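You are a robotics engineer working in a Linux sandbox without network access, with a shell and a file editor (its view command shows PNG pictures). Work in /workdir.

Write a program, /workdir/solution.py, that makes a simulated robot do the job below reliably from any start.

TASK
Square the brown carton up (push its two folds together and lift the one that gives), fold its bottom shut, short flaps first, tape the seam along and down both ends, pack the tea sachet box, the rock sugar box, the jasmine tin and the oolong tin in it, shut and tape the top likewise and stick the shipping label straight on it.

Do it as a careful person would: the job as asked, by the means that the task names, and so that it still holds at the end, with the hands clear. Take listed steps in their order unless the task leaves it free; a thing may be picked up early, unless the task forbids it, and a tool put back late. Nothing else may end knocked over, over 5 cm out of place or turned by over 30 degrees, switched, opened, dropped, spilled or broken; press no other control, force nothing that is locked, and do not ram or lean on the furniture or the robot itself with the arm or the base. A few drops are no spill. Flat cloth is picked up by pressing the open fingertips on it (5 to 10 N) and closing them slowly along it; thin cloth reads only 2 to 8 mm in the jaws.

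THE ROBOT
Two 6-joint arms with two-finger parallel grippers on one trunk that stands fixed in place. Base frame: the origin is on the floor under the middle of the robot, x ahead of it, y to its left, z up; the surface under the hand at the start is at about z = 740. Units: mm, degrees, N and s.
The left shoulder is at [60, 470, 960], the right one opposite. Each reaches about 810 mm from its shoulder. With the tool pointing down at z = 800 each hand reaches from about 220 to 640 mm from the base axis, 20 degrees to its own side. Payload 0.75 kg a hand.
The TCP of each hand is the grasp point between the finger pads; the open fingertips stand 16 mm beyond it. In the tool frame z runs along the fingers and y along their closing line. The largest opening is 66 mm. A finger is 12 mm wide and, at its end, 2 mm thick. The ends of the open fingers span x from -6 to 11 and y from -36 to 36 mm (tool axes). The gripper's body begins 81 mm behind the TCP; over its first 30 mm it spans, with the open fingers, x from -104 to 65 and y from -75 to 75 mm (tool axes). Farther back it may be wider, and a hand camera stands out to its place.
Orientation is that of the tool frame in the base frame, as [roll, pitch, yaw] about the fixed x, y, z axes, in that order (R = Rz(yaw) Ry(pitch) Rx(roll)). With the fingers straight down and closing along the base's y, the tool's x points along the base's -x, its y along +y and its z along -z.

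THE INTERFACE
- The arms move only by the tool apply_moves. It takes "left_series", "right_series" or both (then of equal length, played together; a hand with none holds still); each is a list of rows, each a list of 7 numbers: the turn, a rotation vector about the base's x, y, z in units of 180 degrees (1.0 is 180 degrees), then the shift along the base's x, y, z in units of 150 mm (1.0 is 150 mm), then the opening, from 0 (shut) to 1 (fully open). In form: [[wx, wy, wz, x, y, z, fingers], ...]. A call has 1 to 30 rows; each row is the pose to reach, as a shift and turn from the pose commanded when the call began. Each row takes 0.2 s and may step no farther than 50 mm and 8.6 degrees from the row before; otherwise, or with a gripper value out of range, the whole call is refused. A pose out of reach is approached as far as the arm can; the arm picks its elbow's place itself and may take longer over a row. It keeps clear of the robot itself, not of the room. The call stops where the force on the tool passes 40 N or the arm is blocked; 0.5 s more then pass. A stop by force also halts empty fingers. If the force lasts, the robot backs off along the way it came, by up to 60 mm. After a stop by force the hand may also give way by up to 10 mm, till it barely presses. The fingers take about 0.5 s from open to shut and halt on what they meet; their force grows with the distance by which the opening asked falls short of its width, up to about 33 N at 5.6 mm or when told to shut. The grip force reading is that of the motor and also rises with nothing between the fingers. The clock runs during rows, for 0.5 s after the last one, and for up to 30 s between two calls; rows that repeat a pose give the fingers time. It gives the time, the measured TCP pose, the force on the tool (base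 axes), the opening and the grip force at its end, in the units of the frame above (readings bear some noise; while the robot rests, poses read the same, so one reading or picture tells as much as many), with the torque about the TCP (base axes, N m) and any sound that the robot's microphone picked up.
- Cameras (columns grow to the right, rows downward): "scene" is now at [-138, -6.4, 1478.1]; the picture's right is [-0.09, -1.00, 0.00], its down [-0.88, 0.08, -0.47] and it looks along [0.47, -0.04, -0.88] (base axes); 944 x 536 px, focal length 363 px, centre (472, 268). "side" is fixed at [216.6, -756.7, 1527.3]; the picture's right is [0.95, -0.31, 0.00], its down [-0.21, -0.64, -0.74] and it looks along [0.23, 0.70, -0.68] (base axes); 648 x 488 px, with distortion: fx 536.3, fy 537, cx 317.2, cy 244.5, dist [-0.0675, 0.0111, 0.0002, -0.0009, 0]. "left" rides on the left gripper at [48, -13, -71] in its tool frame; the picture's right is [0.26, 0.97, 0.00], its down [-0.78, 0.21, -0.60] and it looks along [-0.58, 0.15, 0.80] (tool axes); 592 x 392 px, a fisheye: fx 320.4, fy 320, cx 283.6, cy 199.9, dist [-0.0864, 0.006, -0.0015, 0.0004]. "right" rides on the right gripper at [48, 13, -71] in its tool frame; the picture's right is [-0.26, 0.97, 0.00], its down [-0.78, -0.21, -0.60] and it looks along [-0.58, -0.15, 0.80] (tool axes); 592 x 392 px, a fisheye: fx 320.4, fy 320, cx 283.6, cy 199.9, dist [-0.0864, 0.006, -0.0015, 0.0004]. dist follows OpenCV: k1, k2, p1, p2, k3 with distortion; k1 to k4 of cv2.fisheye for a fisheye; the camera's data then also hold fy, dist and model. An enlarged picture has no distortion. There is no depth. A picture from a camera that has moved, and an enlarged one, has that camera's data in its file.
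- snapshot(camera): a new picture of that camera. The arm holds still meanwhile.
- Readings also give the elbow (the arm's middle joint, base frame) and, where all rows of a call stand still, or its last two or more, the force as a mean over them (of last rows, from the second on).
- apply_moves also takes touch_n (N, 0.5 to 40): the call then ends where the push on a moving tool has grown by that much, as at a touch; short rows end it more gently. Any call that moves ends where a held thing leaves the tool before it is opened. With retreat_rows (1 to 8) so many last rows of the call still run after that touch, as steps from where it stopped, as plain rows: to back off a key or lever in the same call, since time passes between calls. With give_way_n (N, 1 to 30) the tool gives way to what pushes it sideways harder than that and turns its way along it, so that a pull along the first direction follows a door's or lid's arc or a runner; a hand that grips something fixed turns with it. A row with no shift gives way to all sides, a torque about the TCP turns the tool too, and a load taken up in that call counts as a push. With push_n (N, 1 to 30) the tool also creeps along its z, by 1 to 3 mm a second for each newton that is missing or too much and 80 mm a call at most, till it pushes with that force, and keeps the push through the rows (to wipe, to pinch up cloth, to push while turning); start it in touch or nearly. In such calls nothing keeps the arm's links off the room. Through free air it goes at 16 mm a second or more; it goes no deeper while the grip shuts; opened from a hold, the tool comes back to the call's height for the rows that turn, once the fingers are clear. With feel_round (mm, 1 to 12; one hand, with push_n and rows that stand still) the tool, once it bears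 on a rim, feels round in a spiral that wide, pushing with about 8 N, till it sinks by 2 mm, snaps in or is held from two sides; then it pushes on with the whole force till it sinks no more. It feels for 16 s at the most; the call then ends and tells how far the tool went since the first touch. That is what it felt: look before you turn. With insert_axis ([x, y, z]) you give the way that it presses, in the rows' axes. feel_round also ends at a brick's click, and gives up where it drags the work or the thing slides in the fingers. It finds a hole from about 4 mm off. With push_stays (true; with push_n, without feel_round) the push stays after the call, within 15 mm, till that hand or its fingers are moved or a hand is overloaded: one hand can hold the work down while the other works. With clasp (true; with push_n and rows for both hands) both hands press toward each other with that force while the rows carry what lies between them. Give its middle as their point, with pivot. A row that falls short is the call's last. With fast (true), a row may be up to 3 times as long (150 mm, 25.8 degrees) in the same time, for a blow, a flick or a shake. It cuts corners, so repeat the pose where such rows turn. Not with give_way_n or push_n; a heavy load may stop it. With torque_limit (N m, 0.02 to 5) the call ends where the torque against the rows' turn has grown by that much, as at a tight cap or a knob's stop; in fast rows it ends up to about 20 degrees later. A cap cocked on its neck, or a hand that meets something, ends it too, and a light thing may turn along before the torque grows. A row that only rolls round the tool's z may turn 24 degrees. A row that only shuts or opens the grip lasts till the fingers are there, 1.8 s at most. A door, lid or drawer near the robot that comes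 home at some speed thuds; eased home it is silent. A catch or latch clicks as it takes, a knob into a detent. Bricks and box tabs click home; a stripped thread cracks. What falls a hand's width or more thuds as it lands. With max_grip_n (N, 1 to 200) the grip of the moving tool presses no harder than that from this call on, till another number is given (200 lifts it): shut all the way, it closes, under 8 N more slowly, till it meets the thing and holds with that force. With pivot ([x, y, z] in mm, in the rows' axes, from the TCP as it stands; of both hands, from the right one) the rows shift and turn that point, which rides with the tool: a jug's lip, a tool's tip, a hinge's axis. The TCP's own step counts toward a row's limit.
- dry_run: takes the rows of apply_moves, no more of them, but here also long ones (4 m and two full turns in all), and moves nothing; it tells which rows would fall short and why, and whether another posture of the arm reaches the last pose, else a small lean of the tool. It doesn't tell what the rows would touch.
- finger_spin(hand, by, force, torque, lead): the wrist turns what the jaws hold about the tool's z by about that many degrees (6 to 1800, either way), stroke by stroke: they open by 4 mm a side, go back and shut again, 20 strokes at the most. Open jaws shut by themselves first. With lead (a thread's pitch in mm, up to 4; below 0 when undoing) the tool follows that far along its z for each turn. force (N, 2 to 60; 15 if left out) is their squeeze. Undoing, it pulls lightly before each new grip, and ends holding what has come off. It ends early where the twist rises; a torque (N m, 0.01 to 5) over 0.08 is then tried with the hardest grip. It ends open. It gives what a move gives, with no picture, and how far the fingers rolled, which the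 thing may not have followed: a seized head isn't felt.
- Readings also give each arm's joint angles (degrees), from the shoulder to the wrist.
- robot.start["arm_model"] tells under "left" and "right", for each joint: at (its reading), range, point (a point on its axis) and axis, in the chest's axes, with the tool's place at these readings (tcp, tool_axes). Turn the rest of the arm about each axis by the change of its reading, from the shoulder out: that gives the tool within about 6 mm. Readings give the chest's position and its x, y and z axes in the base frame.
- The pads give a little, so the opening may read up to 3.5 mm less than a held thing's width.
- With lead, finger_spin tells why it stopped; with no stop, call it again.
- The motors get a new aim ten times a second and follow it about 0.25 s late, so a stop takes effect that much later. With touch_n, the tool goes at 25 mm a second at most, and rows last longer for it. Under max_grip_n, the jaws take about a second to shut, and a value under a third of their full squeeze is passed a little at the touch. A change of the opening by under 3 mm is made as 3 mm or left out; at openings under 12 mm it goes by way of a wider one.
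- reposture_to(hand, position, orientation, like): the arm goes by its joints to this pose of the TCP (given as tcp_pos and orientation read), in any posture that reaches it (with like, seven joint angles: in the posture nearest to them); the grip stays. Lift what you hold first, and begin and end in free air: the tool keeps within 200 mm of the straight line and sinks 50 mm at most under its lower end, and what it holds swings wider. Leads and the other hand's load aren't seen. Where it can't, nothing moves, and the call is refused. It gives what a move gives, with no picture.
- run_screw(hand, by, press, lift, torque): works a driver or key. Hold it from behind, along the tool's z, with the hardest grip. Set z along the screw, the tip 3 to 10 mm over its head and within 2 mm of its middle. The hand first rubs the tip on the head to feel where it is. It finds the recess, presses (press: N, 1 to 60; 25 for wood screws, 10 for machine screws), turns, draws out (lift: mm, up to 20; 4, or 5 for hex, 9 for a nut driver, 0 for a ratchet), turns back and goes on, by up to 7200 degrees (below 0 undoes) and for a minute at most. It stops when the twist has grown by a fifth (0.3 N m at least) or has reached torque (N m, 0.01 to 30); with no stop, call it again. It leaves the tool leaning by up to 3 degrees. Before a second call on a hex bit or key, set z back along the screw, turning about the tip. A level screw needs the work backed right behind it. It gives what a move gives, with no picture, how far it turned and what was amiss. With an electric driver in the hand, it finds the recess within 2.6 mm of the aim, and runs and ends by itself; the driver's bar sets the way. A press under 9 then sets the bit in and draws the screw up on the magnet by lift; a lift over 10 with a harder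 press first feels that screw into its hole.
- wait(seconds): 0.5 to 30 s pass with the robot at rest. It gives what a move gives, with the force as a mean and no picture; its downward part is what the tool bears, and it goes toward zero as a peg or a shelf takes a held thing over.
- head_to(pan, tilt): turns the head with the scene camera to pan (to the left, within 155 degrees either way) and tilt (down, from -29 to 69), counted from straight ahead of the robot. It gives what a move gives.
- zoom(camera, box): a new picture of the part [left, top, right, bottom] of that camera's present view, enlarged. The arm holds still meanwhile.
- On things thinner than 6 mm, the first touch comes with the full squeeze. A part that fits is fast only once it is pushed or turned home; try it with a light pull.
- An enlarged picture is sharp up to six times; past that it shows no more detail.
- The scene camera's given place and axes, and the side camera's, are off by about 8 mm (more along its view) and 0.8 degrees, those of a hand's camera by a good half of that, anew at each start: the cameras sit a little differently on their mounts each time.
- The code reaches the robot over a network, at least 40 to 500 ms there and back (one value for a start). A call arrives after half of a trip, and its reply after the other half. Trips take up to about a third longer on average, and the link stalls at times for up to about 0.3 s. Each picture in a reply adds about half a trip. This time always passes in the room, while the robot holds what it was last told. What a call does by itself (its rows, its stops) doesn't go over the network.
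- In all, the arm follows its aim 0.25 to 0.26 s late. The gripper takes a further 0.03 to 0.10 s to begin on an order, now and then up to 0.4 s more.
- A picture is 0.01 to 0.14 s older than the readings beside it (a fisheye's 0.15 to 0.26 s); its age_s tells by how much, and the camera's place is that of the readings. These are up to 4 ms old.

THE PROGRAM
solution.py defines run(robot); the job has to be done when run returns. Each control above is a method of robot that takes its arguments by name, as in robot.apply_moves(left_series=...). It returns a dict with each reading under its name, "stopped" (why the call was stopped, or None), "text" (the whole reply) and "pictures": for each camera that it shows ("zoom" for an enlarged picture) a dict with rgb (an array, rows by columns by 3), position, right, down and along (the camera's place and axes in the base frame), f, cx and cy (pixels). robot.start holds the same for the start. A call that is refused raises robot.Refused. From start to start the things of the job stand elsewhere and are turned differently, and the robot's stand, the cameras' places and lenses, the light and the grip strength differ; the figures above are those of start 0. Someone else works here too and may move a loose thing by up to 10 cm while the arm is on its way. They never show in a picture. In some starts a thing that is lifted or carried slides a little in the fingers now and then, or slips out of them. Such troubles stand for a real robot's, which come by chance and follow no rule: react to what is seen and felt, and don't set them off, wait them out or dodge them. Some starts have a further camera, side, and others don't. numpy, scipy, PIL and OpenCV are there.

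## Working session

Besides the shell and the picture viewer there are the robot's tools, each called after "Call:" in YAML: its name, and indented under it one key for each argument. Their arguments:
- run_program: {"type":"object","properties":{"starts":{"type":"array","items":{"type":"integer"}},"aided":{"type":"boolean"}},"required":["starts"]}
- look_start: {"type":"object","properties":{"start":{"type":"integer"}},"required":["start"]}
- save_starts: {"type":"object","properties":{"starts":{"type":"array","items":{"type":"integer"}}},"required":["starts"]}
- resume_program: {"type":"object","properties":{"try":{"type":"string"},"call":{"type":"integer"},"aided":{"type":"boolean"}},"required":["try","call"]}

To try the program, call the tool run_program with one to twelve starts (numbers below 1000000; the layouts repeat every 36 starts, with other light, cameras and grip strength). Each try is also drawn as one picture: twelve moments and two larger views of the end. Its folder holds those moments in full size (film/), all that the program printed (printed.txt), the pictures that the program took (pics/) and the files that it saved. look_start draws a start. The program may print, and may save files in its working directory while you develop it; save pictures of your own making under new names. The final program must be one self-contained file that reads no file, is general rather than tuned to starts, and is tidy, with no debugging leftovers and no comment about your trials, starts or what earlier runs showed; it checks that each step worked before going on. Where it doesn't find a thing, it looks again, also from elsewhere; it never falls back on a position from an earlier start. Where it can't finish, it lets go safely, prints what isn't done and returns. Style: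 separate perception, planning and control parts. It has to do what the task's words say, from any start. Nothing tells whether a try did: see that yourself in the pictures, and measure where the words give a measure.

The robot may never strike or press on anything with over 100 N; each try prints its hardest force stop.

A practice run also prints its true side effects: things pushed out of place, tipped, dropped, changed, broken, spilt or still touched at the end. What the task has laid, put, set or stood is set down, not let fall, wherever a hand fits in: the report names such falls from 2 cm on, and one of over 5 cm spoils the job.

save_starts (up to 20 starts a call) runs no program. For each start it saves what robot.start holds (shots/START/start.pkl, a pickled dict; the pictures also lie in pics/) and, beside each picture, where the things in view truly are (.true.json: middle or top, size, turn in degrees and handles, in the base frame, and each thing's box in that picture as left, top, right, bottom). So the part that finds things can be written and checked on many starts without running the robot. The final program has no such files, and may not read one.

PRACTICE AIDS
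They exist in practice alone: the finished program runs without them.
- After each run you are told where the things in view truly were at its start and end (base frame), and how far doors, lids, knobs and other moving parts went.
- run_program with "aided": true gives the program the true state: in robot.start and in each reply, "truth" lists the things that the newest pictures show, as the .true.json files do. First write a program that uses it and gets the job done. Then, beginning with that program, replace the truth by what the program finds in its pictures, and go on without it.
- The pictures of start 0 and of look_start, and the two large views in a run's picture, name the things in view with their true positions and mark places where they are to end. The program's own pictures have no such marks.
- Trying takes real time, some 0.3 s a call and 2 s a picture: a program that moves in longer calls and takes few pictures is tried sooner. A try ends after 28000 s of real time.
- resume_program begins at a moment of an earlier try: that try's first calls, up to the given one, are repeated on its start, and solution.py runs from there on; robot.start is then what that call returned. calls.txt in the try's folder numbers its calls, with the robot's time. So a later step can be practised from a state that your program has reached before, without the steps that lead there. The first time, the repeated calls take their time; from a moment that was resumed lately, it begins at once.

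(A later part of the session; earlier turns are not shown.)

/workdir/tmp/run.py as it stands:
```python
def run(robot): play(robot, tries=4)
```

```bash
cd /workdir; ls; wc -l src/*; cat go.sh bld.sh; ls runs | tail -30
```

```text
__pycache__
bld.sh
dev.py
exp
go.sh
last.sh
lg.sh
mk.sh
mk2.sh
mock.py
mont.py
pics
runs
shots
solution.py
src
src_ctx13
src_ctx14
src_ctx16
src_old
start0
tmp
   202 src/a_geom.py
   275 src/b_control.py
   155 src/c_camera.py
   140 src/d_shapes.py
   154 src/e_fit.py
   267 src/e_seek.py
   154 src/f_room.py
   621 src/g_ways.py
   163 src/h_crew.py
   726 src/i_job.py
   174 src/z_dev.py
  3031 total
#!/bin/bash
# usage: go.sh "args of play"  -> dev solution.py
echo "def run(robot): play(robot, $1)" > tmp/run.py; ./bld.sh tmp/run.py
#!/bin/bash
# usage: bld.sh [exp/file.py] -> solution.py from src/[a-y]_*.py (+ dev harness + experiment)
if [ -n "$1" ]; then cat src/[a-y]_*.py src/z_dev.py "$@" > solution.py; else cat src/[a-y]_*.py > solution.py; fi; python3 -m py_compile solution.py
098_start3
098_start30
098_start31
098_start34
098_start4
098_start6
099_start0
099_start1
099_start13
099_start18
099_start2
099_start21
099_start26
099_start3
099_start30
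099_start31
099_start34
099_start4
100_start1
100_start14
100_start18
100_start20
100_start22
100_start23
100_start26
100_start3
100_start30
100_start34
100_start35
100_start4
```

```bash
cd /workdir; cat src/i_job.py
```

```text
# ======================================================================================
# The job: its steps
# ======================================================================================

# Where the carton may stand for each part of the work: values of x, of y and of its heading, the best ones first.
SQUARING_PLACES = (375, 395, 360), (0, -20, 20, 45, 70), (0, -10, 10, -20)
WORK_PLACES = (350, 370, 335, 320, 308), (-20, 0, -40, 20, -60, 45, 65), (142, 135, 152, 128, 161)
FLIP_PLACES = (350, 370, 330, 390, 310), (-20, 0, 20, 45), (85, 78, 92)
FLIPPED_PLACES = (350, 370, 330, 305, 280), (-20, 0, 20, 45, 70), (90, 78, 66)
OPEN_PLACES = (340, 355, 370, 325), (25, 40, 10, 55, -10), (134, 142, 124)
LABEL_PLACES = (350, 368, 332, 385), (-20, 0, -40, 20), (142, 135, 150, 120, 105)
SETTING = 3  # seconds for which a crease is held bent, so that it springs back less


class Job(Crew):
    """Each step first looks at how things stand, so that it can be tried again; it raises Trouble if it fails."""

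    def __init__(self, robot):
        super().__init__(robot)
        self.held = {}  # for each hand that carries something, its name and how it lies in the tool
        self.packed, self.pulled = [], []
        self.roller = None  # gives the right hand's goal for a station of the tape's run
        self.crowding = 0  # how far the goods may lie in the way, where the table is small

    def steps(self):
        return [('look the table over', self.survey), ('clear the goods out of the way', self.clear_table),
                ('square the carton up', self.square_up), ('stand it bottom up', self.stand_up),
                ('fold its bottom shut', self.shut_bottom), ('tape the bottom', self.tape),
                ('turn the carton upright', self.turn_over), ('open its top wide', self.splay),
                ('pack the goods', self.pack), ('shut the top', self.shut_top), ('tape the top', self.tape),
                ('stick the label on', self.label), ('take the hands away', self.park)]

    def persist(self, step, tries=5):
        for left in reversed(range(tries)):
            try:
                return step()
            except Trouble:
                self.withdraw()
                if not left:
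                    raise

    def withdraw(self):
        """Frees the hands after a mishap; only the tape gun and the label stay in theirs."""
        for hand in (RIGHT, LEFT):
            name, filled = self.held.get(hand, [None])[0], self.motion[hand].opening > 10
            if name in GOODS and filled:
                self.motion.feel(hand, -Z, 250, step=6)
            if name != LABEL and not (name == GUN and filled):
                self.held.pop(hand, None)
                self.loads.pop(hand, None)
            self.back_off(hand)

    def give_up(self):
        with contextlib.suppress(Trouble):
            if self.held.get(RIGHT, [None])[0] == GUN:
                self.lay_gun_down()
            self.park()

    def take(self, hand, name, held, balls):
        self.held[hand], self.loads[hand] = (name, held), balls

    def release(self, hand, opening):
        self.motion.grip(hand, opening, max_grip_n=200)
        self.held.pop(hand, None)
        self.loads.pop(hand, None)

    def check_width(self, hand, width, what, within=6):
        if abs(self.motion[hand].opening - width) > within:
            raise Trouble(f'the {hand} hand does not hold the {what}')

    def check_arrival(self, *hands, within=10):
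        if any(np.linalg.norm(self.motion[hand].miss()) > within for hand in hands):
            raise Trouble('a hand was held back')

    # ---- The goods

    def unpacked(self):
        return [name for name in GOODS if name not in self.packed]

    def pick_up(self, hand, name, held):
        grasp = holding(self.world[name], held, FULL_OPENING)
        self.motion.go(hand, raised(grasp, 45))
        self.motion.settle(hand)
        self.motion.go(hand, grasp, step=10, free=False)
        self.check_arrival(hand)
        self.motion.grip(hand, 0, max_grip_n=12)
        self.check_width(hand, width_in(held), name)
        self.take(hand, name, held, cover([held]))
        self.motion.shift(hand, Z * 62, step=15)

    def put_down(self, hand, goal):
        name, held = self.held[hand]
        self.motion.go(hand, raised(goal, 48))
        self.motion.go(hand, goal, step=8, free=False)
        self.check_width(hand, width_in(held), name)
        self.world[name] = Pose(self.motion[hand].p, goal.R).place(held)
        self.release(hand, min(width_in(held) + 9, FULL_OPENING))
        self.motion.shift(hand, Z * 52, step=15)

    def stow(self, name):
        hand, held, target = self.approach(name, partial(removals, self.world, name, self.crowding),
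                                           lambda option: [carrying(option[0], self.world[name], *option[1:])])
        self.pick_up(hand, name, held)
        end = raised(holding(target, held), 2)
        self.motion.go(hand, raised(end, 60), step=18)
        self.put_down(hand, end)
        self.world[name] = target

    def drag(self, ways, force=6):
        """Sets the fingertips on what lies under them, and draws that along."""
        motion, pressed = self.motion, {}
        for hand, (_, first, *others), *_ in ways:
            motion.go(hand, raised(first, 14))
            if not motion.feel(hand, -Z, 24, point=HEEL):
                raise Trouble('there is nothing under the fingers')
            level = (motion[hand].at(HEEL) - first.p - first.R @ HEEL)[2]
            pressed[hand] = [raised(goal, level)._replace(force=-Z * force) for goal in (first, *others)]
            motion.go(hand, pressed[hand][0], free=False)
        motion.move(pressed, step=10, turn=3, free=False)
        motion.move({hand: [motion.shifted(hand, Z * up, force=NO_FORCE) for up in (0, 50)] for hand in pressed}, step=15)

    def pull(self, name):
        shift, lean = self.approach(name, partial(pulls, self.world, name), lambda pull: [pulling(self.world[name], *pull)])
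        self.drag([pulling(self.world[name], shift, lean)], min(7 + 4 * self.pulled.count(name), 15))
        self.pulled.append(name)
        self.world[name] = self.world[name]._replace(p=self.world[name].p + shift)

    def clear_table(self):
        """Brings the goods that are still to be packed to where they are handy but not in the way."""
        for _ in range(14):
            for name in self.take_stock(GUN, FEEDER, *self.unpacked()):
                self.locate(name)
            self.packed += [name for name in self.unpacked() if self.world.in_box(self.world[name].p)]
            astray = [name for name in self.unpacked() if not is_stowed(self.world[name], self.crowding, 12)]
            if not astray:
                return
            astray.sort(key=lambda name: -self.world[name].p[1])
            if name := next((name for name in astray if any(removals(self.world, name, self.crowding))), None):
                self.stow(name)
            elif name := next((name for name in astray if any(pulls(self.world, name))), None):
                self.pull(name)
            else:
                self.crowding = min(self.crowding + 20, 60)
        raise Trouble('the goods are still in the way')

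    # ---- Erecting the carton

    def square_up(self):
        self.clear_table()
        for height in (5.8, 6.5, 5.2, 7.3, 5.8, 8):
            if is_flat(self.inspect(loose=20)):
                self.bring_carton(SQUARING_PLACES, squaring_ways)
            if self.world[CARTON].opened > 78:
                return
            self.approach(CARTON, lambda: [None], lambda _: each_hand(beside_folds(self.world[CARTON], 14, 60)))
            tube = self.world[CARTON]
            if hold := self.push_folds(tube, height) if is_flat(tube) else self.meet_folds(tube):
                self.raise_fold(tube, *hold)
                self.world[CARTON] = tube._replace(opened=85)
        raise Trouble('the folds do not give')

    def span(self, tube):
        return (self.motion[LEFT].at(TOE) - self.motion[RIGHT].at(TOE)) @ tube.left

    def close_on_folds(self, tube, height):
        """The left fingertips stand on the table; the right ones, at this height, slide the carton up to them."""
        motion, arm = self.motion, self.motion[RIGHT]
        motion.together(beside_folds(tube, 10, 15))
        for hand in HANDS:
            motion.feel(hand, -Z, 25)
        tips = {hand: motion[hand].at(TOE) for hand in HANDS}
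        motion.together({LEFT: at_fold(LEFT, tube, tips[LEFT], -Z * 4), RIGHT: at_fold(RIGHT, tube, tips[RIGHT] + Z * 11)},
                        free=False)
        for inward in np.arange(0, 42, 3.5):
            motion.go(RIGHT, at_fold(RIGHT, tube, tips[RIGHT] + tube.left * inward + Z * height), free=False)
            miss = arm.miss(TOE)
            if self.span(tube) < 369 and miss @ tube.left > 4 or self.span(tube) < 355:
                break
            arm.steer(0.7 * (miss if self.span(tube) > 371 else Z * miss[2]))
        return {hand: tip + tube.left * (tube.left @ (motion[hand].at(TOE) - tip)) + Z * height * (hand == RIGHT)
                for hand, tip in tips.items()}

    def push_folds(self, tube, height):
        """Pushes the folds together and lifts the right one. If it gives, returns the foot and the hinge for raising it."""
        motion, left = self.motion, tube.left
        tips = self.close_on_folds(tube, height)

        def pushing(force):
            return {hand: at_fold(hand, tube, tips[hand], -left * OUTWARD[hand] * force - Z * 5 * (hand == LEFT))
                    for hand in HANDS}

        force = felt = 0
        while felt < 26 and force < 36 and self.span(tube) > 353:
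            force += np.clip(28 - felt, 2, 8)
            motion.together(pushing(force), free=False)
            felt = (motion[LEFT].force - motion[RIGHT].force) @ left / 2
        if self.span(tube) > 353:
            hinge = tips[RIGHT] + left * 150
            motion.go(RIGHT, on_arc(tube, hinge, 16, left * force), step=6, free=False)
            if self.span(tube) > 335:
                return motion[LEFT].at(TOE), hinge
        motion.move({hand: [motion.shifted(hand, by, force=NO_FORCE) for by in (Z * 0, Z * 25 + left * OUTWARD[hand] * 20)]
                     for hand in HANDS}, step=8)

    def meet_folds(self, tube):
        self.motion.together(beside_folds(tube, 14, 10))
        self.motion.together(beside_folds(tube, 2, 6), step=6, free=False)
        return tube.at(112, 6), tube.at(-112, 8)

    def raise_fold(self, tube, foot, hinge):
        """Raises the right fold, and bends the walls on so far that they spring back to square."""
        motion, left = self.motion, tube.left
        motion.together(*[raising_fold(tube, foot, hinge, angle) for angle in (24, 32, 45, 58, 70, 80) if angle > tube.opened],
                        step=8, free=False)
        motion.go(RIGHT, on_arc(tube, hinge, 90, left * 2 - Z * 11), step=8, free=False)
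        motion.go(LEFT, motion.shifted(LEFT, left * 50 + Z * 5, force=NO_FORCE), step=6)
        motion.shift(LEFT, Z * 150 + left * 20)
        motion.go(RIGHT, *[on_arc(tube, hinge, angle, (left * cos(angle) - Z * sin(angle)) * 7 - Z * 4)
                           for angle in (105, 120, 133, 142)], step=8, free=False)
        motion.rest(SETTING)
        motion.go(RIGHT, *[on_arc(tube, hinge, angle, up=(142 - angle) * 0.15) for angle in (130, 115, 100, 85)], step=8, free=False)
        motion.shift(RIGHT, Z * 60)

    def stand_up(self):
        """Tilts the carton up by its short flaps; that ends close to the robot, so it is then carried to its work place."""
        if isinstance(self.inspect(), Box):
            return
        self.square_up()
        ends = places(Box(0, 0, 90), (290, 310, 275), (0, -20, 20, 40), (90,))
        box = self.approach(CARTON, lambda: ends, lambda box: standing_ways(self.world[CARTON], box))
        motion, tube = self.motion, self.world[CARTON]
        place, _ = self.best_place(box, WORK_PLACES, [
            lambda place, wish=wish: leading_ways(box, place, BY_BOTH_ENDS) + wish(place) for wish in BOTTOM_WISHES])
        poses, ways = standing_up(tube, box), leading_ways(box, place, BY_BOTH_ENDS)
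        try:
            motion.together(pinching_ends(poses[0], 50, 68, 8))
            motion.together(pinching_ends(poses[0], 50), step=12, free=False)
            motion.together(*[pinching_ends(poses[0], opening) for opening in (12, 0, 0)], free=False)
            for hand in HANDS:
                self.check_width(hand, BOARD, 'flap', 3)
            motion.together(*[pinching_ends(pose, 0) for pose in poses[1:]], step=16, turn=4.5, free=False)
            for hand, goals, *_ in ways:
                motion.grip(hand, 26)
                self.pinch(hand, goals[1]._replace(opening=26))
            self.lead(ways)
        except Trouble:
            self.withdraw()
        if not isinstance(self.inspect(place, box, tube), Box):
            raise Trouble('the carton does not stand')

    # ---- Moving the carton

    def best_place(self, carton, spots, wishes):
        """A place with room for the ways that the first wish gives, else the second, and so on; and that wish."""
        safe, blocks = safe_places(self.world, carton, spots), self.world.blocks(CARTON, *self.packed)
        for least, wish in itertools.product((0.55, 0), wishes):
            with contextlib.suppress(Unreachable):
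                return choose(safe, wish, blocks, 0.85, least), wish
        raise Unreachable('there is no place for the carton')

    def bring_carton(self, spots, *wishes):
        """Brings the carton to where the ways that are to follow have room, unless they have it already."""
        blocks, safe = self.world.blocks(CARTON, *self.packed), safe_places(self.world, self.world[CARTON], spots)

        def ready(wish, room):
            carton = self.world[CARTON]
            return (self.world.footing(carton) > min(0, *map(self.world.footing, safe)) - 12
                    and any(stands_at(carton, place, 30) for place in safe) and rate_all(wish(carton), blocks) > room)

        if ready(wishes[0], 0.7):
            return
        place, wish = self.best_place(self.world[CARTON], spots, wishes)
        room = rate_all(wish(place), blocks)
        for share in (0.7, 0.7, 0.6, 0.45, 0.3, 0.15, 0):
            if ready(wish, share * room):
                return
            carton = self.world[CARTON]
            mover = self.drag_flat if is_flat(carton) else self.slide_box if carton.is_shut else self.lead_box
            self.inspect(mover(place), loose=0.1 if is_flat(carton) else 5)
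        raise Trouble('the carton does not come along')

    def drag_flat(self, place):
        end, ways = self.approach(CARTON, lambda: itertools.islice(drags(self.world, place), 1), lambda option: option[1])
        self.drag(ways)
        return end

    def lead_box(self, place):
        grips = self.approach(CARTON, lambda: flap_grips(self.world[CARTON]),
< truncated lines 291-432 >
...                lambda held: [picking(LEFT, self.world[name], held)._replace(bend=1)])
        self.pick_up(LEFT, name, held)
        goals = setting_in(box, held, berth)
        self.begin([Way(LEFT, goals, bend=1)], CARTON, *GOODS)
        motion.go(LEFT, goals[1], step=18)
        motion.settle(LEFT)
        self.put_down(LEFT, goals[-1])
        self.packed.append(name)
        if berth.shoved:
            motion.go(LEFT, *shoving(box, berth.shoved), step=9, free=False)
            self.world[name] = self.world[name]._replace(p=at_height(box.at(np.sign(berth.shoved) * 82), self.world[name].p[2]))
        motion.go(LEFT, goals[1]._replace(opening=None), goals[0]._replace(opening=None), step=18)

    def shut_top(self):
        """The short flaps spring up, so the right hand's rail holds them down till the far long flap is over them."""
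        if self.inspect(loose=15).is_shut:
            return
        if self.world[CARTON].far < 33:
            self.bring_carton(WORK_PLACES, *TOP_WISHES)
            self.fold_short_flaps(58)
        self.approach(CARTON, lambda: [None], lambda _: shutting_ways(self.world[CARTON]), *self.packed)
        motion, box = self.motion, self.world[CARTON]
        motion.go(LEFT, far_flap(box, box.far, 32))
        motion.go(RIGHT, railing(box, 105))
        motion.settle(RIGHT)
        motion.go(RIGHT, railing(box, 50), railing(box, 25, 3), railing(box, 15, 5), railing(box, 4, 7), step=8, free=False)
        motion.go(LEFT, *[far_flap(box, angle) for angle in np.linspace(box.far, 50, 5)], step=10, free=False)
        self.check_arrival(LEFT, within=24)
        motion.go(RIGHT, railing(box, 15, back=5), railing(box, 50, back=35), railing(box, 80, back=110), step=10)
        motion.go(LEFT, far_flap(box, 70), far_flap(box, 90, force=10), step=10, free=False)
        self.check_arrival(LEFT, within=24)
        self.world[CARTON] = box.folded(88, 88, 90, box.near)
        self.begin(shutting_ways(box)[2:], CARTON, *self.packed)
        motion.go(RIGHT, near_flap(box, box.near, 35))
        motion.go(RIGHT, *[near_flap(box, angle) for angle in np.linspace(box.near, 70, 6)], near_flap(box, 90, force=10),
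                  step=10, free=False)
        self.check_arrival(RIGHT, within=24)
        motion.together(*[{LEFT: far_flap(box, *station), RIGHT: near_flap(box, *station)} for station in LEAVING_FLAP], step=10)
        self.check_long_flaps(box, 47)

    # ---- The tape

    def take_gun(self):
        for _ in range(3):
            gun = self.locate(GUN)
            if any(rate(fetching(gun, *option), self.world.blocks(GUN))[0] > 0.2 for option in FETCHES):
                break
            self.return_gun()
        option = self.approach(GUN, lambda: FETCHES, lambda option: [fetching(self.world[GUN], *option)])
        motion, goals = self.motion, fetching(self.world[GUN], *option).goals
        for goal in goals[1:3]:
            motion.go(RIGHT, goal, step=12)
            motion.settle(RIGHT)
        self.check_arrival(RIGHT)
        motion.go(RIGHT, *[goals[2]._replace(opening=opening) for opening in (25, 0, 0)], free=False, max_grip_n=200)
        self.check_width(RIGHT, 22, GUN, 4)
        self.take(RIGHT, GUN, GUN_HELD, gun_balls(GUN_HELD))
        motion.go(RIGHT, *goals[3:], step=15, free=False)

    def return_gun(self):
        """Brings a gun that lies awkwardly, as after a fall, back toward where it was first seen."""
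        def way(option):
            return returning(self.world[GUN], self.first_seen[GUN], *option)

        goals = way(self.approach(GUN, lambda: GUN_RETURNS, lambda option: [way(option)], enough=0.6)).goals
        self.motion.go(RIGHT, goals[1], step=12, free=False)
        self.motion.grip(RIGHT, 0, max_grip_n=200)
        self.check_width(RIGHT, 24, GUN, 8)
        self.motion.go(RIGHT, *goals[2:-1], step=12, turn=4, free=False)
        self.release(RIGHT, 44)
        self.motion.go(RIGHT, goals[-1], step=15)
        self.park()

    def gauge_gun(self):
        """Looks how the gun lies in the hand, as it can slide and turn there."""
        arm, held = self.motion[RIGHT], self.held[RIGHT][1]
        self.check_width(RIGHT, 22, GUN, 5)
        tool = Pose(arm.p, arm.R)
        pictures = self.sight.pictures(tool.at(*held.p), 190, [RIGHT])
        held = find_gun_in_hand(pictures, tool, held, self.world.blocks(GUN)) or held
        self.take(RIGHT, GUN, held, gun_balls(held))
        return held

    def aim_gun(self, box, stations):
        """Makes up for the gun's turn in the hand as far as the arm can then still follow the stations."""
        held = self.gauge_gun()
        for share in (1, 0.7, 0.4, 0):
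            self.roller = partial(rolling, box, eased(held, share))
            if self.motion.reaches({RIGHT: [self.roller(*station) for station in stations]}):
                return
        raise Unreachable('the tape gun has turned too far in the hand')

    def roll(self, stations, normal, force, sunk=0):
        """Runs the roller along a face and presses on it, making up for the tape's drag and the grip's give."""
        arm = self.motion[RIGHT]
        for station in stations:
            goal = self.roller(*station)
            for _ in range(3):
                self.motion.go(RIGHT, goal._replace(p=goal.p - normal * sunk, force=-normal * force),
                               step=6, turn=3.5, free=False)
                miss = arm.miss(goal.point)
                sunk = np.clip(sunk + 0.7 * miss @ normal, -8, 18)
                arm.steer(0.7 * (miss - normal * (miss @ normal)))
                if np.linalg.norm(miss) < 7:
                    break
            if np.linalg.norm(miss) > 14:
                raise Trouble('the tape gun is off its track')
        return sunk

    def swing_gun(self, box, stations, trim):
        """Takes the roller through the air; of what was steered since the trim was taken, only the sideways part stays."""
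        arm = self.motion[RIGHT]
        arm.steer(trim - arm.trim[0] + box.across * ((arm.trim[0] - trim) @ box.across))
        self.motion.go(RIGHT, *[self.roller(*station) for station in stations], step=8, turn=4, free=False)

    def tape(self):
        if RIGHT in self.held:
            self.lay_gun_down()
        if self.is_taped():
            return
        self.bring_carton(WORK_PLACES, *TAPING_WISHES)
        self.take_gun()
        motion, held = self.motion, self.gauge_gun()
        slant = self.approach(CARTON, lambda: SLANTS, lambda slant: taping_ways(self.world[CARTON], slant, held),
                              GUN, *self.packed, enough=0.45)
        box = self.world[CARTON]
        motion.go(LEFT, astride(box, 75))
        motion.settle(LEFT)
        self.loads[LEFT] = NO_BALLS
        motion.go(LEFT, *[astride(box, *station) for station in PRESSING_FLAPS], step=8, free=False)
        self.check_arrival(LEFT, within=12)
        self.world[CARTON] = box.folded(90, 90, 90, 90)
        box = self.locate(CARTON)
        self.run_tape(box, slant)
        motion.go(LEFT, motion.shifted(LEFT, Z * 70, force=NO_FORCE), step=10)
        del self.loads[LEFT]
        self.begin([Way(RIGHT, [self.roller(-250, 110, 100)], bend=-1)], GUN)
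        self.lay_gun_down()
        if not self.is_taped():
            raise Trouble('the tape does not run along the seam and down both ends')

    def is_taped(self):
        box = self.inspect(loose=(1, 1, 20, 20))
        near, = self.close_pictures(CARTON)
        if min(box.far, box.near) < 80 or not (tape_shown(near, box, 0) and tape_shown(near, box, 1)):
            return False
        options = itertools.product((35, 50), (0, 25, -25, 45), (0, 90, -90, 180))
        option = choose(options, lambda option: [Way(RIGHT, [viewing_end(box, *option)] * 2)], self.world.blocks())
        self.begin([Way(RIGHT, [viewing_end(box, *option)] * 2)])
        return tape_shown(self.sight.picture(self.sight.shot(RIGHT)), box, -1)

    def run_tape(self, box, slant):
        """Up one end, along the seam and down the other end, where the tape is cut."""
        motion = self.motion
        trim = self.start_tape(box, slant)
        self.swing_gun(box, over_edge(slant), trim)
        self.aim_gun(box, from_edge(box))
        sunk = self.roll(FIRST_HALF, Z, 7)
        motion.go(LEFT, motion.shifted(LEFT, Z * 45, force=NO_FORCE), step=10)
        motion.go(LEFT, motion.shifted(LEFT, box.across * 110 + Z * 10), beside_tape(box, 40))
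        motion.go(LEFT, beside_tape(box, 2), beside_tape(box, 0, 12), step=8, free=False)
        self.roll(SECOND_HALF, Z, 7, sunk)
        self.swing_gun(box, OFF_EDGE, trim)
        self.roll(OFF_EDGE[-1:], NO_FORCE, 0)
        sunk = self.roll(down_end(box), box.along, 6)
        motion.sounds.clear()
        for cut in CUTS:
            sunk = self.roll([cut], box.along, 4, sunk)
            if 'snap' in motion.sounds:
                break
        self.swing_gun(box, AFTER_END[:1], trim)
        motion.go(RIGHT, *[self.roller(*station) for station in AFTER_END[1:]])

    def start_tape(self, box, slant):
        """Rolls up the first end, harder each time, till the tape is heard to run. Returns the arm's trim in free air."""
        motion, (off, near) = self.motion, before_end(slant)
        motion.go(RIGHT, *[rolling(box, self.held[RIGHT][1], *station) for station in (ABOVE_END, off)])
        for force in (6.5, 8, 9.5):
            self.aim_gun(box, [near, *up_end(slant), *over_edge(slant)])
            motion.go(RIGHT, self.roller(*near))
            motion.settle(RIGHT, within=2)
            trim = motion[RIGHT].trim[0]
            motion.sounds.clear()
            self.roll_up(box, slant, force)
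            if motion.sounds.count('rip') > 1:
                return trim
            self.swing_gun(box, [(-140, -15, slant), off], trim)
        raise Trouble('the tape does not stick')

    def roll_up(self, box, slant, force):
        """Rolls up the first end till the roller is close under the edge."""
        arm, sunk = self.motion[RIGHT], self.roll(up_end(slant), -box.along, force)
        for _ in range(3):
            along, _, up = box.local(arm.at(arm.goal.point))
            drop = roller_drop(slant, along + AT_END)
            if up - drop > -19:
                break
            sunk = self.roll([(-AT_END, drop - 12, slant)], -box.along, force, sunk)

    def lay_gun_down(self):
        motion, place, held = self.motion, self.world[GUN], self.gauge_gun()

        def way(option):
            share, turn, lean, spin = option
            goals = raising(place._replace(R=rot(Z, turn) @ place.R), eased(held, share), lean, spin, 0)[::-1]
            return Way(RIGHT, goals + [raised(goals[-1], 75)._replace(opening=50)], gun_balls(held), -1)

        options = itertools.product((1, 0.6), (0, 8, -8, 18, -18), (16, 10), (-45, -25, -65))
        goals = way(option := choose(options, lambda option: [way(option)], self.world.blocks(GUN), 0.6)).goals
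        self.begin([way(option)], GUN)
        motion.settle(RIGHT)
        motion.go(RIGHT, *goals[1:-1], step=15, free=False)
        motion.grip(RIGHT, 30)
        self.release(RIGHT, 50)
        motion.go(RIGHT, goals[-1], step=20)
        self.locate(GUN, [RIGHT])

    # ---- The label

    def label(self):
        motion, box = self.motion, self.inspect(loose=0.1)
        if RIGHT in self.held or not self.label_shown(box):
            if RIGHT not in self.held:
                self.take_label()
            self.lay_label()
            box = self.world[CARTON]
        else:
            self.begin([dabbing_way(box)], CARTON, *self.packed)
            self.dab(box, (40, 0), (0, 0))
        self.dab(box, *DABS)
        motion.go(LEFT, motion.shifted(LEFT, Z * 80, force=NO_FORCE))
        box = self.inspect(loose=0.1)
        label = self.label_shown(box)
        if not label or abs(wrap(heading(label.R[:, 0]) - box.yaw)) > 6:
            raise Trouble('the label does not lie straight on the carton')

    def label_shown(self, box):
        return find_label(self.close_pictures(CARTON), label_on(box), 0.1)

    def take_label(self):
        best = choose(LABEL_GRIPS, lambda grip: [peeling_way(self.world[FEEDER], grip)], self.world.blocks(FEEDER, CARTON))
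        self.bring_carton(LABEL_PLACES, lambda box: [laying_way(box, best), dabbing_way(box)])
        grip = self.approach(FEEDER, lambda: LABEL_GRIPS, lambda grip: [
            peeling_way(self.world[FEEDER], grip), laying_way(self.world[CARTON], grip)], CARTON, *self.packed)
        motion, at = self.motion, partial(at_feeder, self.world[FEEDER], grip)
        motion.go(RIGHT, at(-25, 3, 30))
        motion.settle(RIGHT)
        motion.go(RIGHT, at(13, -1, 30), step=10)
        motion.settle(RIGHT)
        motion.go(RIGHT, at(13, 3, 12), at(13, 9, 0), at(13, 9, 0), free=False, max_grip_n=200)
        self.check_width(RIGHT, 0, LABEL, 3.5)
        self.take(RIGHT, LABEL, grip, vec((0, 0, 45, 45), (0, 0, 80, 45)))
        motion.go(RIGHT, at(9, 20, 0), at(0, 60, 0), at(-20, 130, 0), step=8, free=False)

    def lay_label(self):
        """Lets the label's free end down first; the left hand holds that while the right one lets go."""
        motion, grip = self.motion, self.held[RIGHT][1]
        self.approach(CARTON, lambda: [None], lambda _: [laying_way(self.world[CARTON], grip)], *self.packed)
        box = self.world[CARTON]
        motion.go(RIGHT, laying(box, grip, *LAYING[0]))
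        motion.settle(RIGHT)
        wanted = label_on(box, *LAYING[0], 35)
        found = find_label(self.close_pictures(CARTON), wanted, 8)
        self.held.pop(RIGHT)
        self.loads[RIGHT] = NO_BALLS
        if found is None:
            raise Trouble('the label is not in the hand')
        aim = offset_against(box, wanted, found)
        motion.go(RIGHT, laying(aim, grip, *LAYING[0]), step=6)
        motion.go(RIGHT, *[laying(aim, grip, *station) for station in LAYING[1:]], step=6, free=False)
        self.begin([dabbing_way(box)], CARTON, *self.packed)
        self.dab(box, (40, 0), (0, 0))
        self.release(RIGHT, 10)
        motion.go(RIGHT, *[laying(aim, grip, *station, 10) for station in LEAVING_LABEL], step=8, free=False)
        self.park(RIGHT)

    def dab(self, box, *spots):
        """Presses on these spots of the label in turn, as wiping would push the carton along."""
        for spot in spots:
            lifted = raised(self.motion[LEFT].goal, 14)._replace(force=NO_FORCE)
            self.motion.go(LEFT, lifted, dabbing(box, *spot, 14))
            self.motion.go(LEFT, dabbing(box, *spot, 2), dabbing(box, *spot, 0, 6), step=6, free=False)


def run(robot):
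    job = Job(robot)
    steps = job.steps()
    for index, (_, step) in enumerate(steps):
        try:
            job.persist(step)
        except Trouble as trouble:
            job.give_up()
            print(f'Stopped, as {trouble}. Not done: ' + '; '.join(name for name, _ in steps[index:]))
            return
    print('The carton is packed, taped and labelled.')
```

```bash
cd /workdir; sed -n 288,436p src/i_job.py
```

```text
    def lead_box(self, place):
        grips = self.approach(CARTON, lambda: flap_grips(self.world[CARTON]),
                              lambda grips: leading_ways(self.world[CARTON], place, grips), *self.packed)
        ways = leading_ways(self.world[CARTON], place, grips)
        for hand, goals, *_ in ways:
            self.motion.go(hand, goals[0])
            self.pinch(hand, goals[1])
        self.lead(ways)
        return place

    def pinch(self, hand, goal):
        self.motion.go(hand, goal, step=12, free=False)
        self.check_arrival(hand)
        self.motion.go(hand, *[goal._replace(opening=opening) for opening in (12, 0, 0)], free=False, max_grip_n=200)
        self.check_width(hand, BOARD, 'flap', 3)

    def lead(self, ways):
        """Moves the carton by the flaps that the hands hold, and lets go."""
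        self.motion.move({hand: goals[2:-1] for hand, goals, *_ in ways}, step=12, turn=4, free=False)
        self.motion.move({hand: [goals[-2]._replace(opening=30)] * 2 for hand, goals, *_ in ways}, free=False)
        self.motion.move({hand: goals[-1:] for hand, goals, *_ in ways}, step=12)

    def slide_box(self, place):
        """Slides the shut carton between both hands."""
        self.approach(CARTON, lambda: [None], lambda _: sliding_ways(self.world[CARTON], place), *self.packed)
        motion, stations = self.motion, shifts(self.world[CARTON], place)
        motion.together(clasping(stations[0], 14, up=55))
        motion.together(clasping(stations[0], 14), step=14, free=False)
        self.check_arrival(*HANDS, within=15)
        motion.together(clasping(stations[0]), clasping(stations[0], 0, 6), step=5, free=False)
        motion.together(*[clasping(box, 0, 6, 4) for box in stations], clasping(place, 0, 6), step=14, turn=4, free=False)
        motion.together(clasping(place), clasping(place, 25), clasping(place, 30, up=70), step=10)
        return place

    def turn_over(self):
        self.clear_table()
        if self.inspect().rim == UPRIGHT:
            return
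        end, _ = self.best_place(self.world[CARTON]._replace(rim=UPRIGHT), FLIPPED_PLACES, [
            lambda end: flipping_ways(end._replace(x=350, y=0), end)])
        self.bring_carton(FLIP_PLACES, lambda box: flipping_ways(box, end))
        self.approach(CARTON, lambda: [None], lambda _: flipping_ways(self.world[CARTON], end))
        motion, start = self.motion, self.world[CARTON]
        try:
            motion.together(flipping(start, 90, 25, up=20), flipping(start, 90, 20))
            motion.settle(*HANDS)
            motion.together(flipping(start, 90), flipping(start, 90, 0, 8), step=5, free=False)
            motion.together(*turning_over(start, end, 8), flipping(end, -90, 0, 8), step=14, turn=5, free=False)
            motion.together(flipping(end, -90), flipping(end, -90, 25), step=6)
            motion.together(flipping(end, -90, 60, up=150))
        except Trouble:
            self.withdraw()
        box = self.inspect(end.folded(0, 0, 0, 0)._replace(rim=UPRIGHT))
        if tape_shown(*self.close_pictures(CARTON), box._replace(rim=ON_FLAPS), 0):
            self.inspect(start._replace(x=box.x, y=box.y, yaw=box.yaw))
            raise Trouble('the carton was not turned over')

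    # ---- The flaps

    def fold_short_flaps(self, rest):
        self.approach(CARTON, lambda: [None], lambda _: short_flap_ways(self.world[CARTON]), *self.packed)
        motion, box = self.motion, self.world[CARTON]
        motion.together(*[at_short_flap(box, *station) for station in SHORT_START])
        deep = SHORT_OVERBEND if box.rim == ON_FLAPS else ()
        motion.together(*[at_short_flap(box, *station) for station in (*SHORT_FOLD, *deep)], step=8, free=False)
        motion.rest(SETTING)
        motion.together(*[at_short_flap(box, *station) for station in SHORT_LEAVE], step=12)
        box = self.inspect(box._replace(left=rest, right=rest), loose=(20, 20, 5, 5))
        if min(box.left, box.right) < rest - 25:
            raise Trouble('a short flap is not folded in')

    def shut_bottom(self):
        if self.inspect(loose=15).is_shut:
            return
        self.bring_carton(WORK_PLACES, *BOTTOM_WISHES)
        if min(self.world[CARTON].flaps[:2]) < 80:
            self.fold_short_flaps(88)
        self.approach(CARTON, lambda: [None], lambda _: long_flap_ways(self.world[CARTON]))
        motion, box = self.motion, self.world[CARTON]
        motion.together(at_long_flaps(box, 0, 25))
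        for angle in (15, 30, 45, 60, 75, 90, 100):
            motion.together(at_long_flaps(box, angle), step=8, free=False)
            self.check_arrival(*HANDS, within=30)
        motion.rest(SETTING)
        motion.together(*[at_long_flaps(box, *station) for station in LEAVING_FLAP], step=10)
        self.check_long_flaps(box, 53)

    def check_long_flaps(self, box, rest):
        if not self.inspect(box.folded(88, 88, rest, rest), loose=(1, 1, 20, 20)).is_shut:
            raise Trouble('a long flap is not folded in')

    def splay(self):
        """Bends the long flaps outward, so that a hand fits between them."""
        box = self.inspect(loose=15)
        if all(is_splayed(box, hand) for hand in HANDS):
            return
        self.bring_carton(OPEN_PLACES, lambda box: splaying_ways(box) + packing_ways(box._replace(near=-45)), splaying_ways)
        self.approach(CARTON, lambda: [None], lambda _: splaying_ways(self.world[CARTON]), *self.packed)
        box = self.world[CARTON]
        ways = {hand: goals for hand, goals, *_ in splaying_ways(box) if not is_splayed(box, hand)}
        with self.steadied(*set(HANDS) - set(ways)):
            self.motion.move({hand: goals[:2] for hand, goals in ways.items()}, step=12)
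            self.motion.move({hand: goals[2:] for hand, goals in ways.items()}, step=9)
        box = self.inspect(box._replace(far=-45, near=-45), loose=(5, 5, 20, 20))
        if not all(is_splayed(box, hand) for hand in HANDS):
            raise Trouble('a long flap is not bent out')

    @contextlib.contextmanager
    def steadied(self, *hands):
        """These hands hold the light carton by their splayed flaps meanwhile."""
        for hand in hands:
            self.motion.go(hand, steadying(self.world[CARTON], 50, 76, hand))
            self.pinch(hand, steadying(self.world[CARTON], 50, 0, hand))
            self.loads[hand] = NO_BALLS
        yield
        for hand in hands:
            self.release(hand, 40)
            self.motion.go(hand, backed(self.motion[hand].goal, 70), step=14)

    def pack(self):
        self.splay()
        self.clear_table()
        self.bring_carton(OPEN_PLACES, packing_ways)
        self.approach(CARTON, lambda: [None], lambda _: packing_ways(self.world[CARTON])[:1], *self.packed)
        with self.steadied(RIGHT):
            self.locate(CARTON, loose=3)
            for name in self.unpacked():
                self.put_in(name, BERTHS[name])
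        self.check_contents()

    def check_contents(self):
        """What doesn't show in the carton may be hidden by its walls, so it only counts as left out if it is seen elsewhere."""
        self.inspect()
        picture, = self.close_pictures(CARTON)
        self.take_stock(*[name for name, kind in GOODS.items()
                          if not any(map(self.world.in_box, picture.patches(kind.paint, FLOOR + 2 * kind.half[2], 150)))])
        self.packed = [name for name in GOODS if self.world.in_box(self.world[name].p)]
        if self.unpacked():
            raise Trouble(f'the {self.unpacked()[0]} is not in the carton')

    def put_in(self, name, berth):
        motion, box = self.motion, self.world[CARTON]
        held = self.approach(name, lambda: grasps(self.world[name], [berth.lean]),
                             lambda held: [picking(LEFT, self.world[name], held)._replace(bend=1)])
        self.pick_up(LEFT, name, held)
        goals = setting_in(box, held, berth)
        self.begin([Way(LEFT, goals, bend=1)], CARTON, *GOODS)
        motion.go(LEFT, goals[1], step=18)
```

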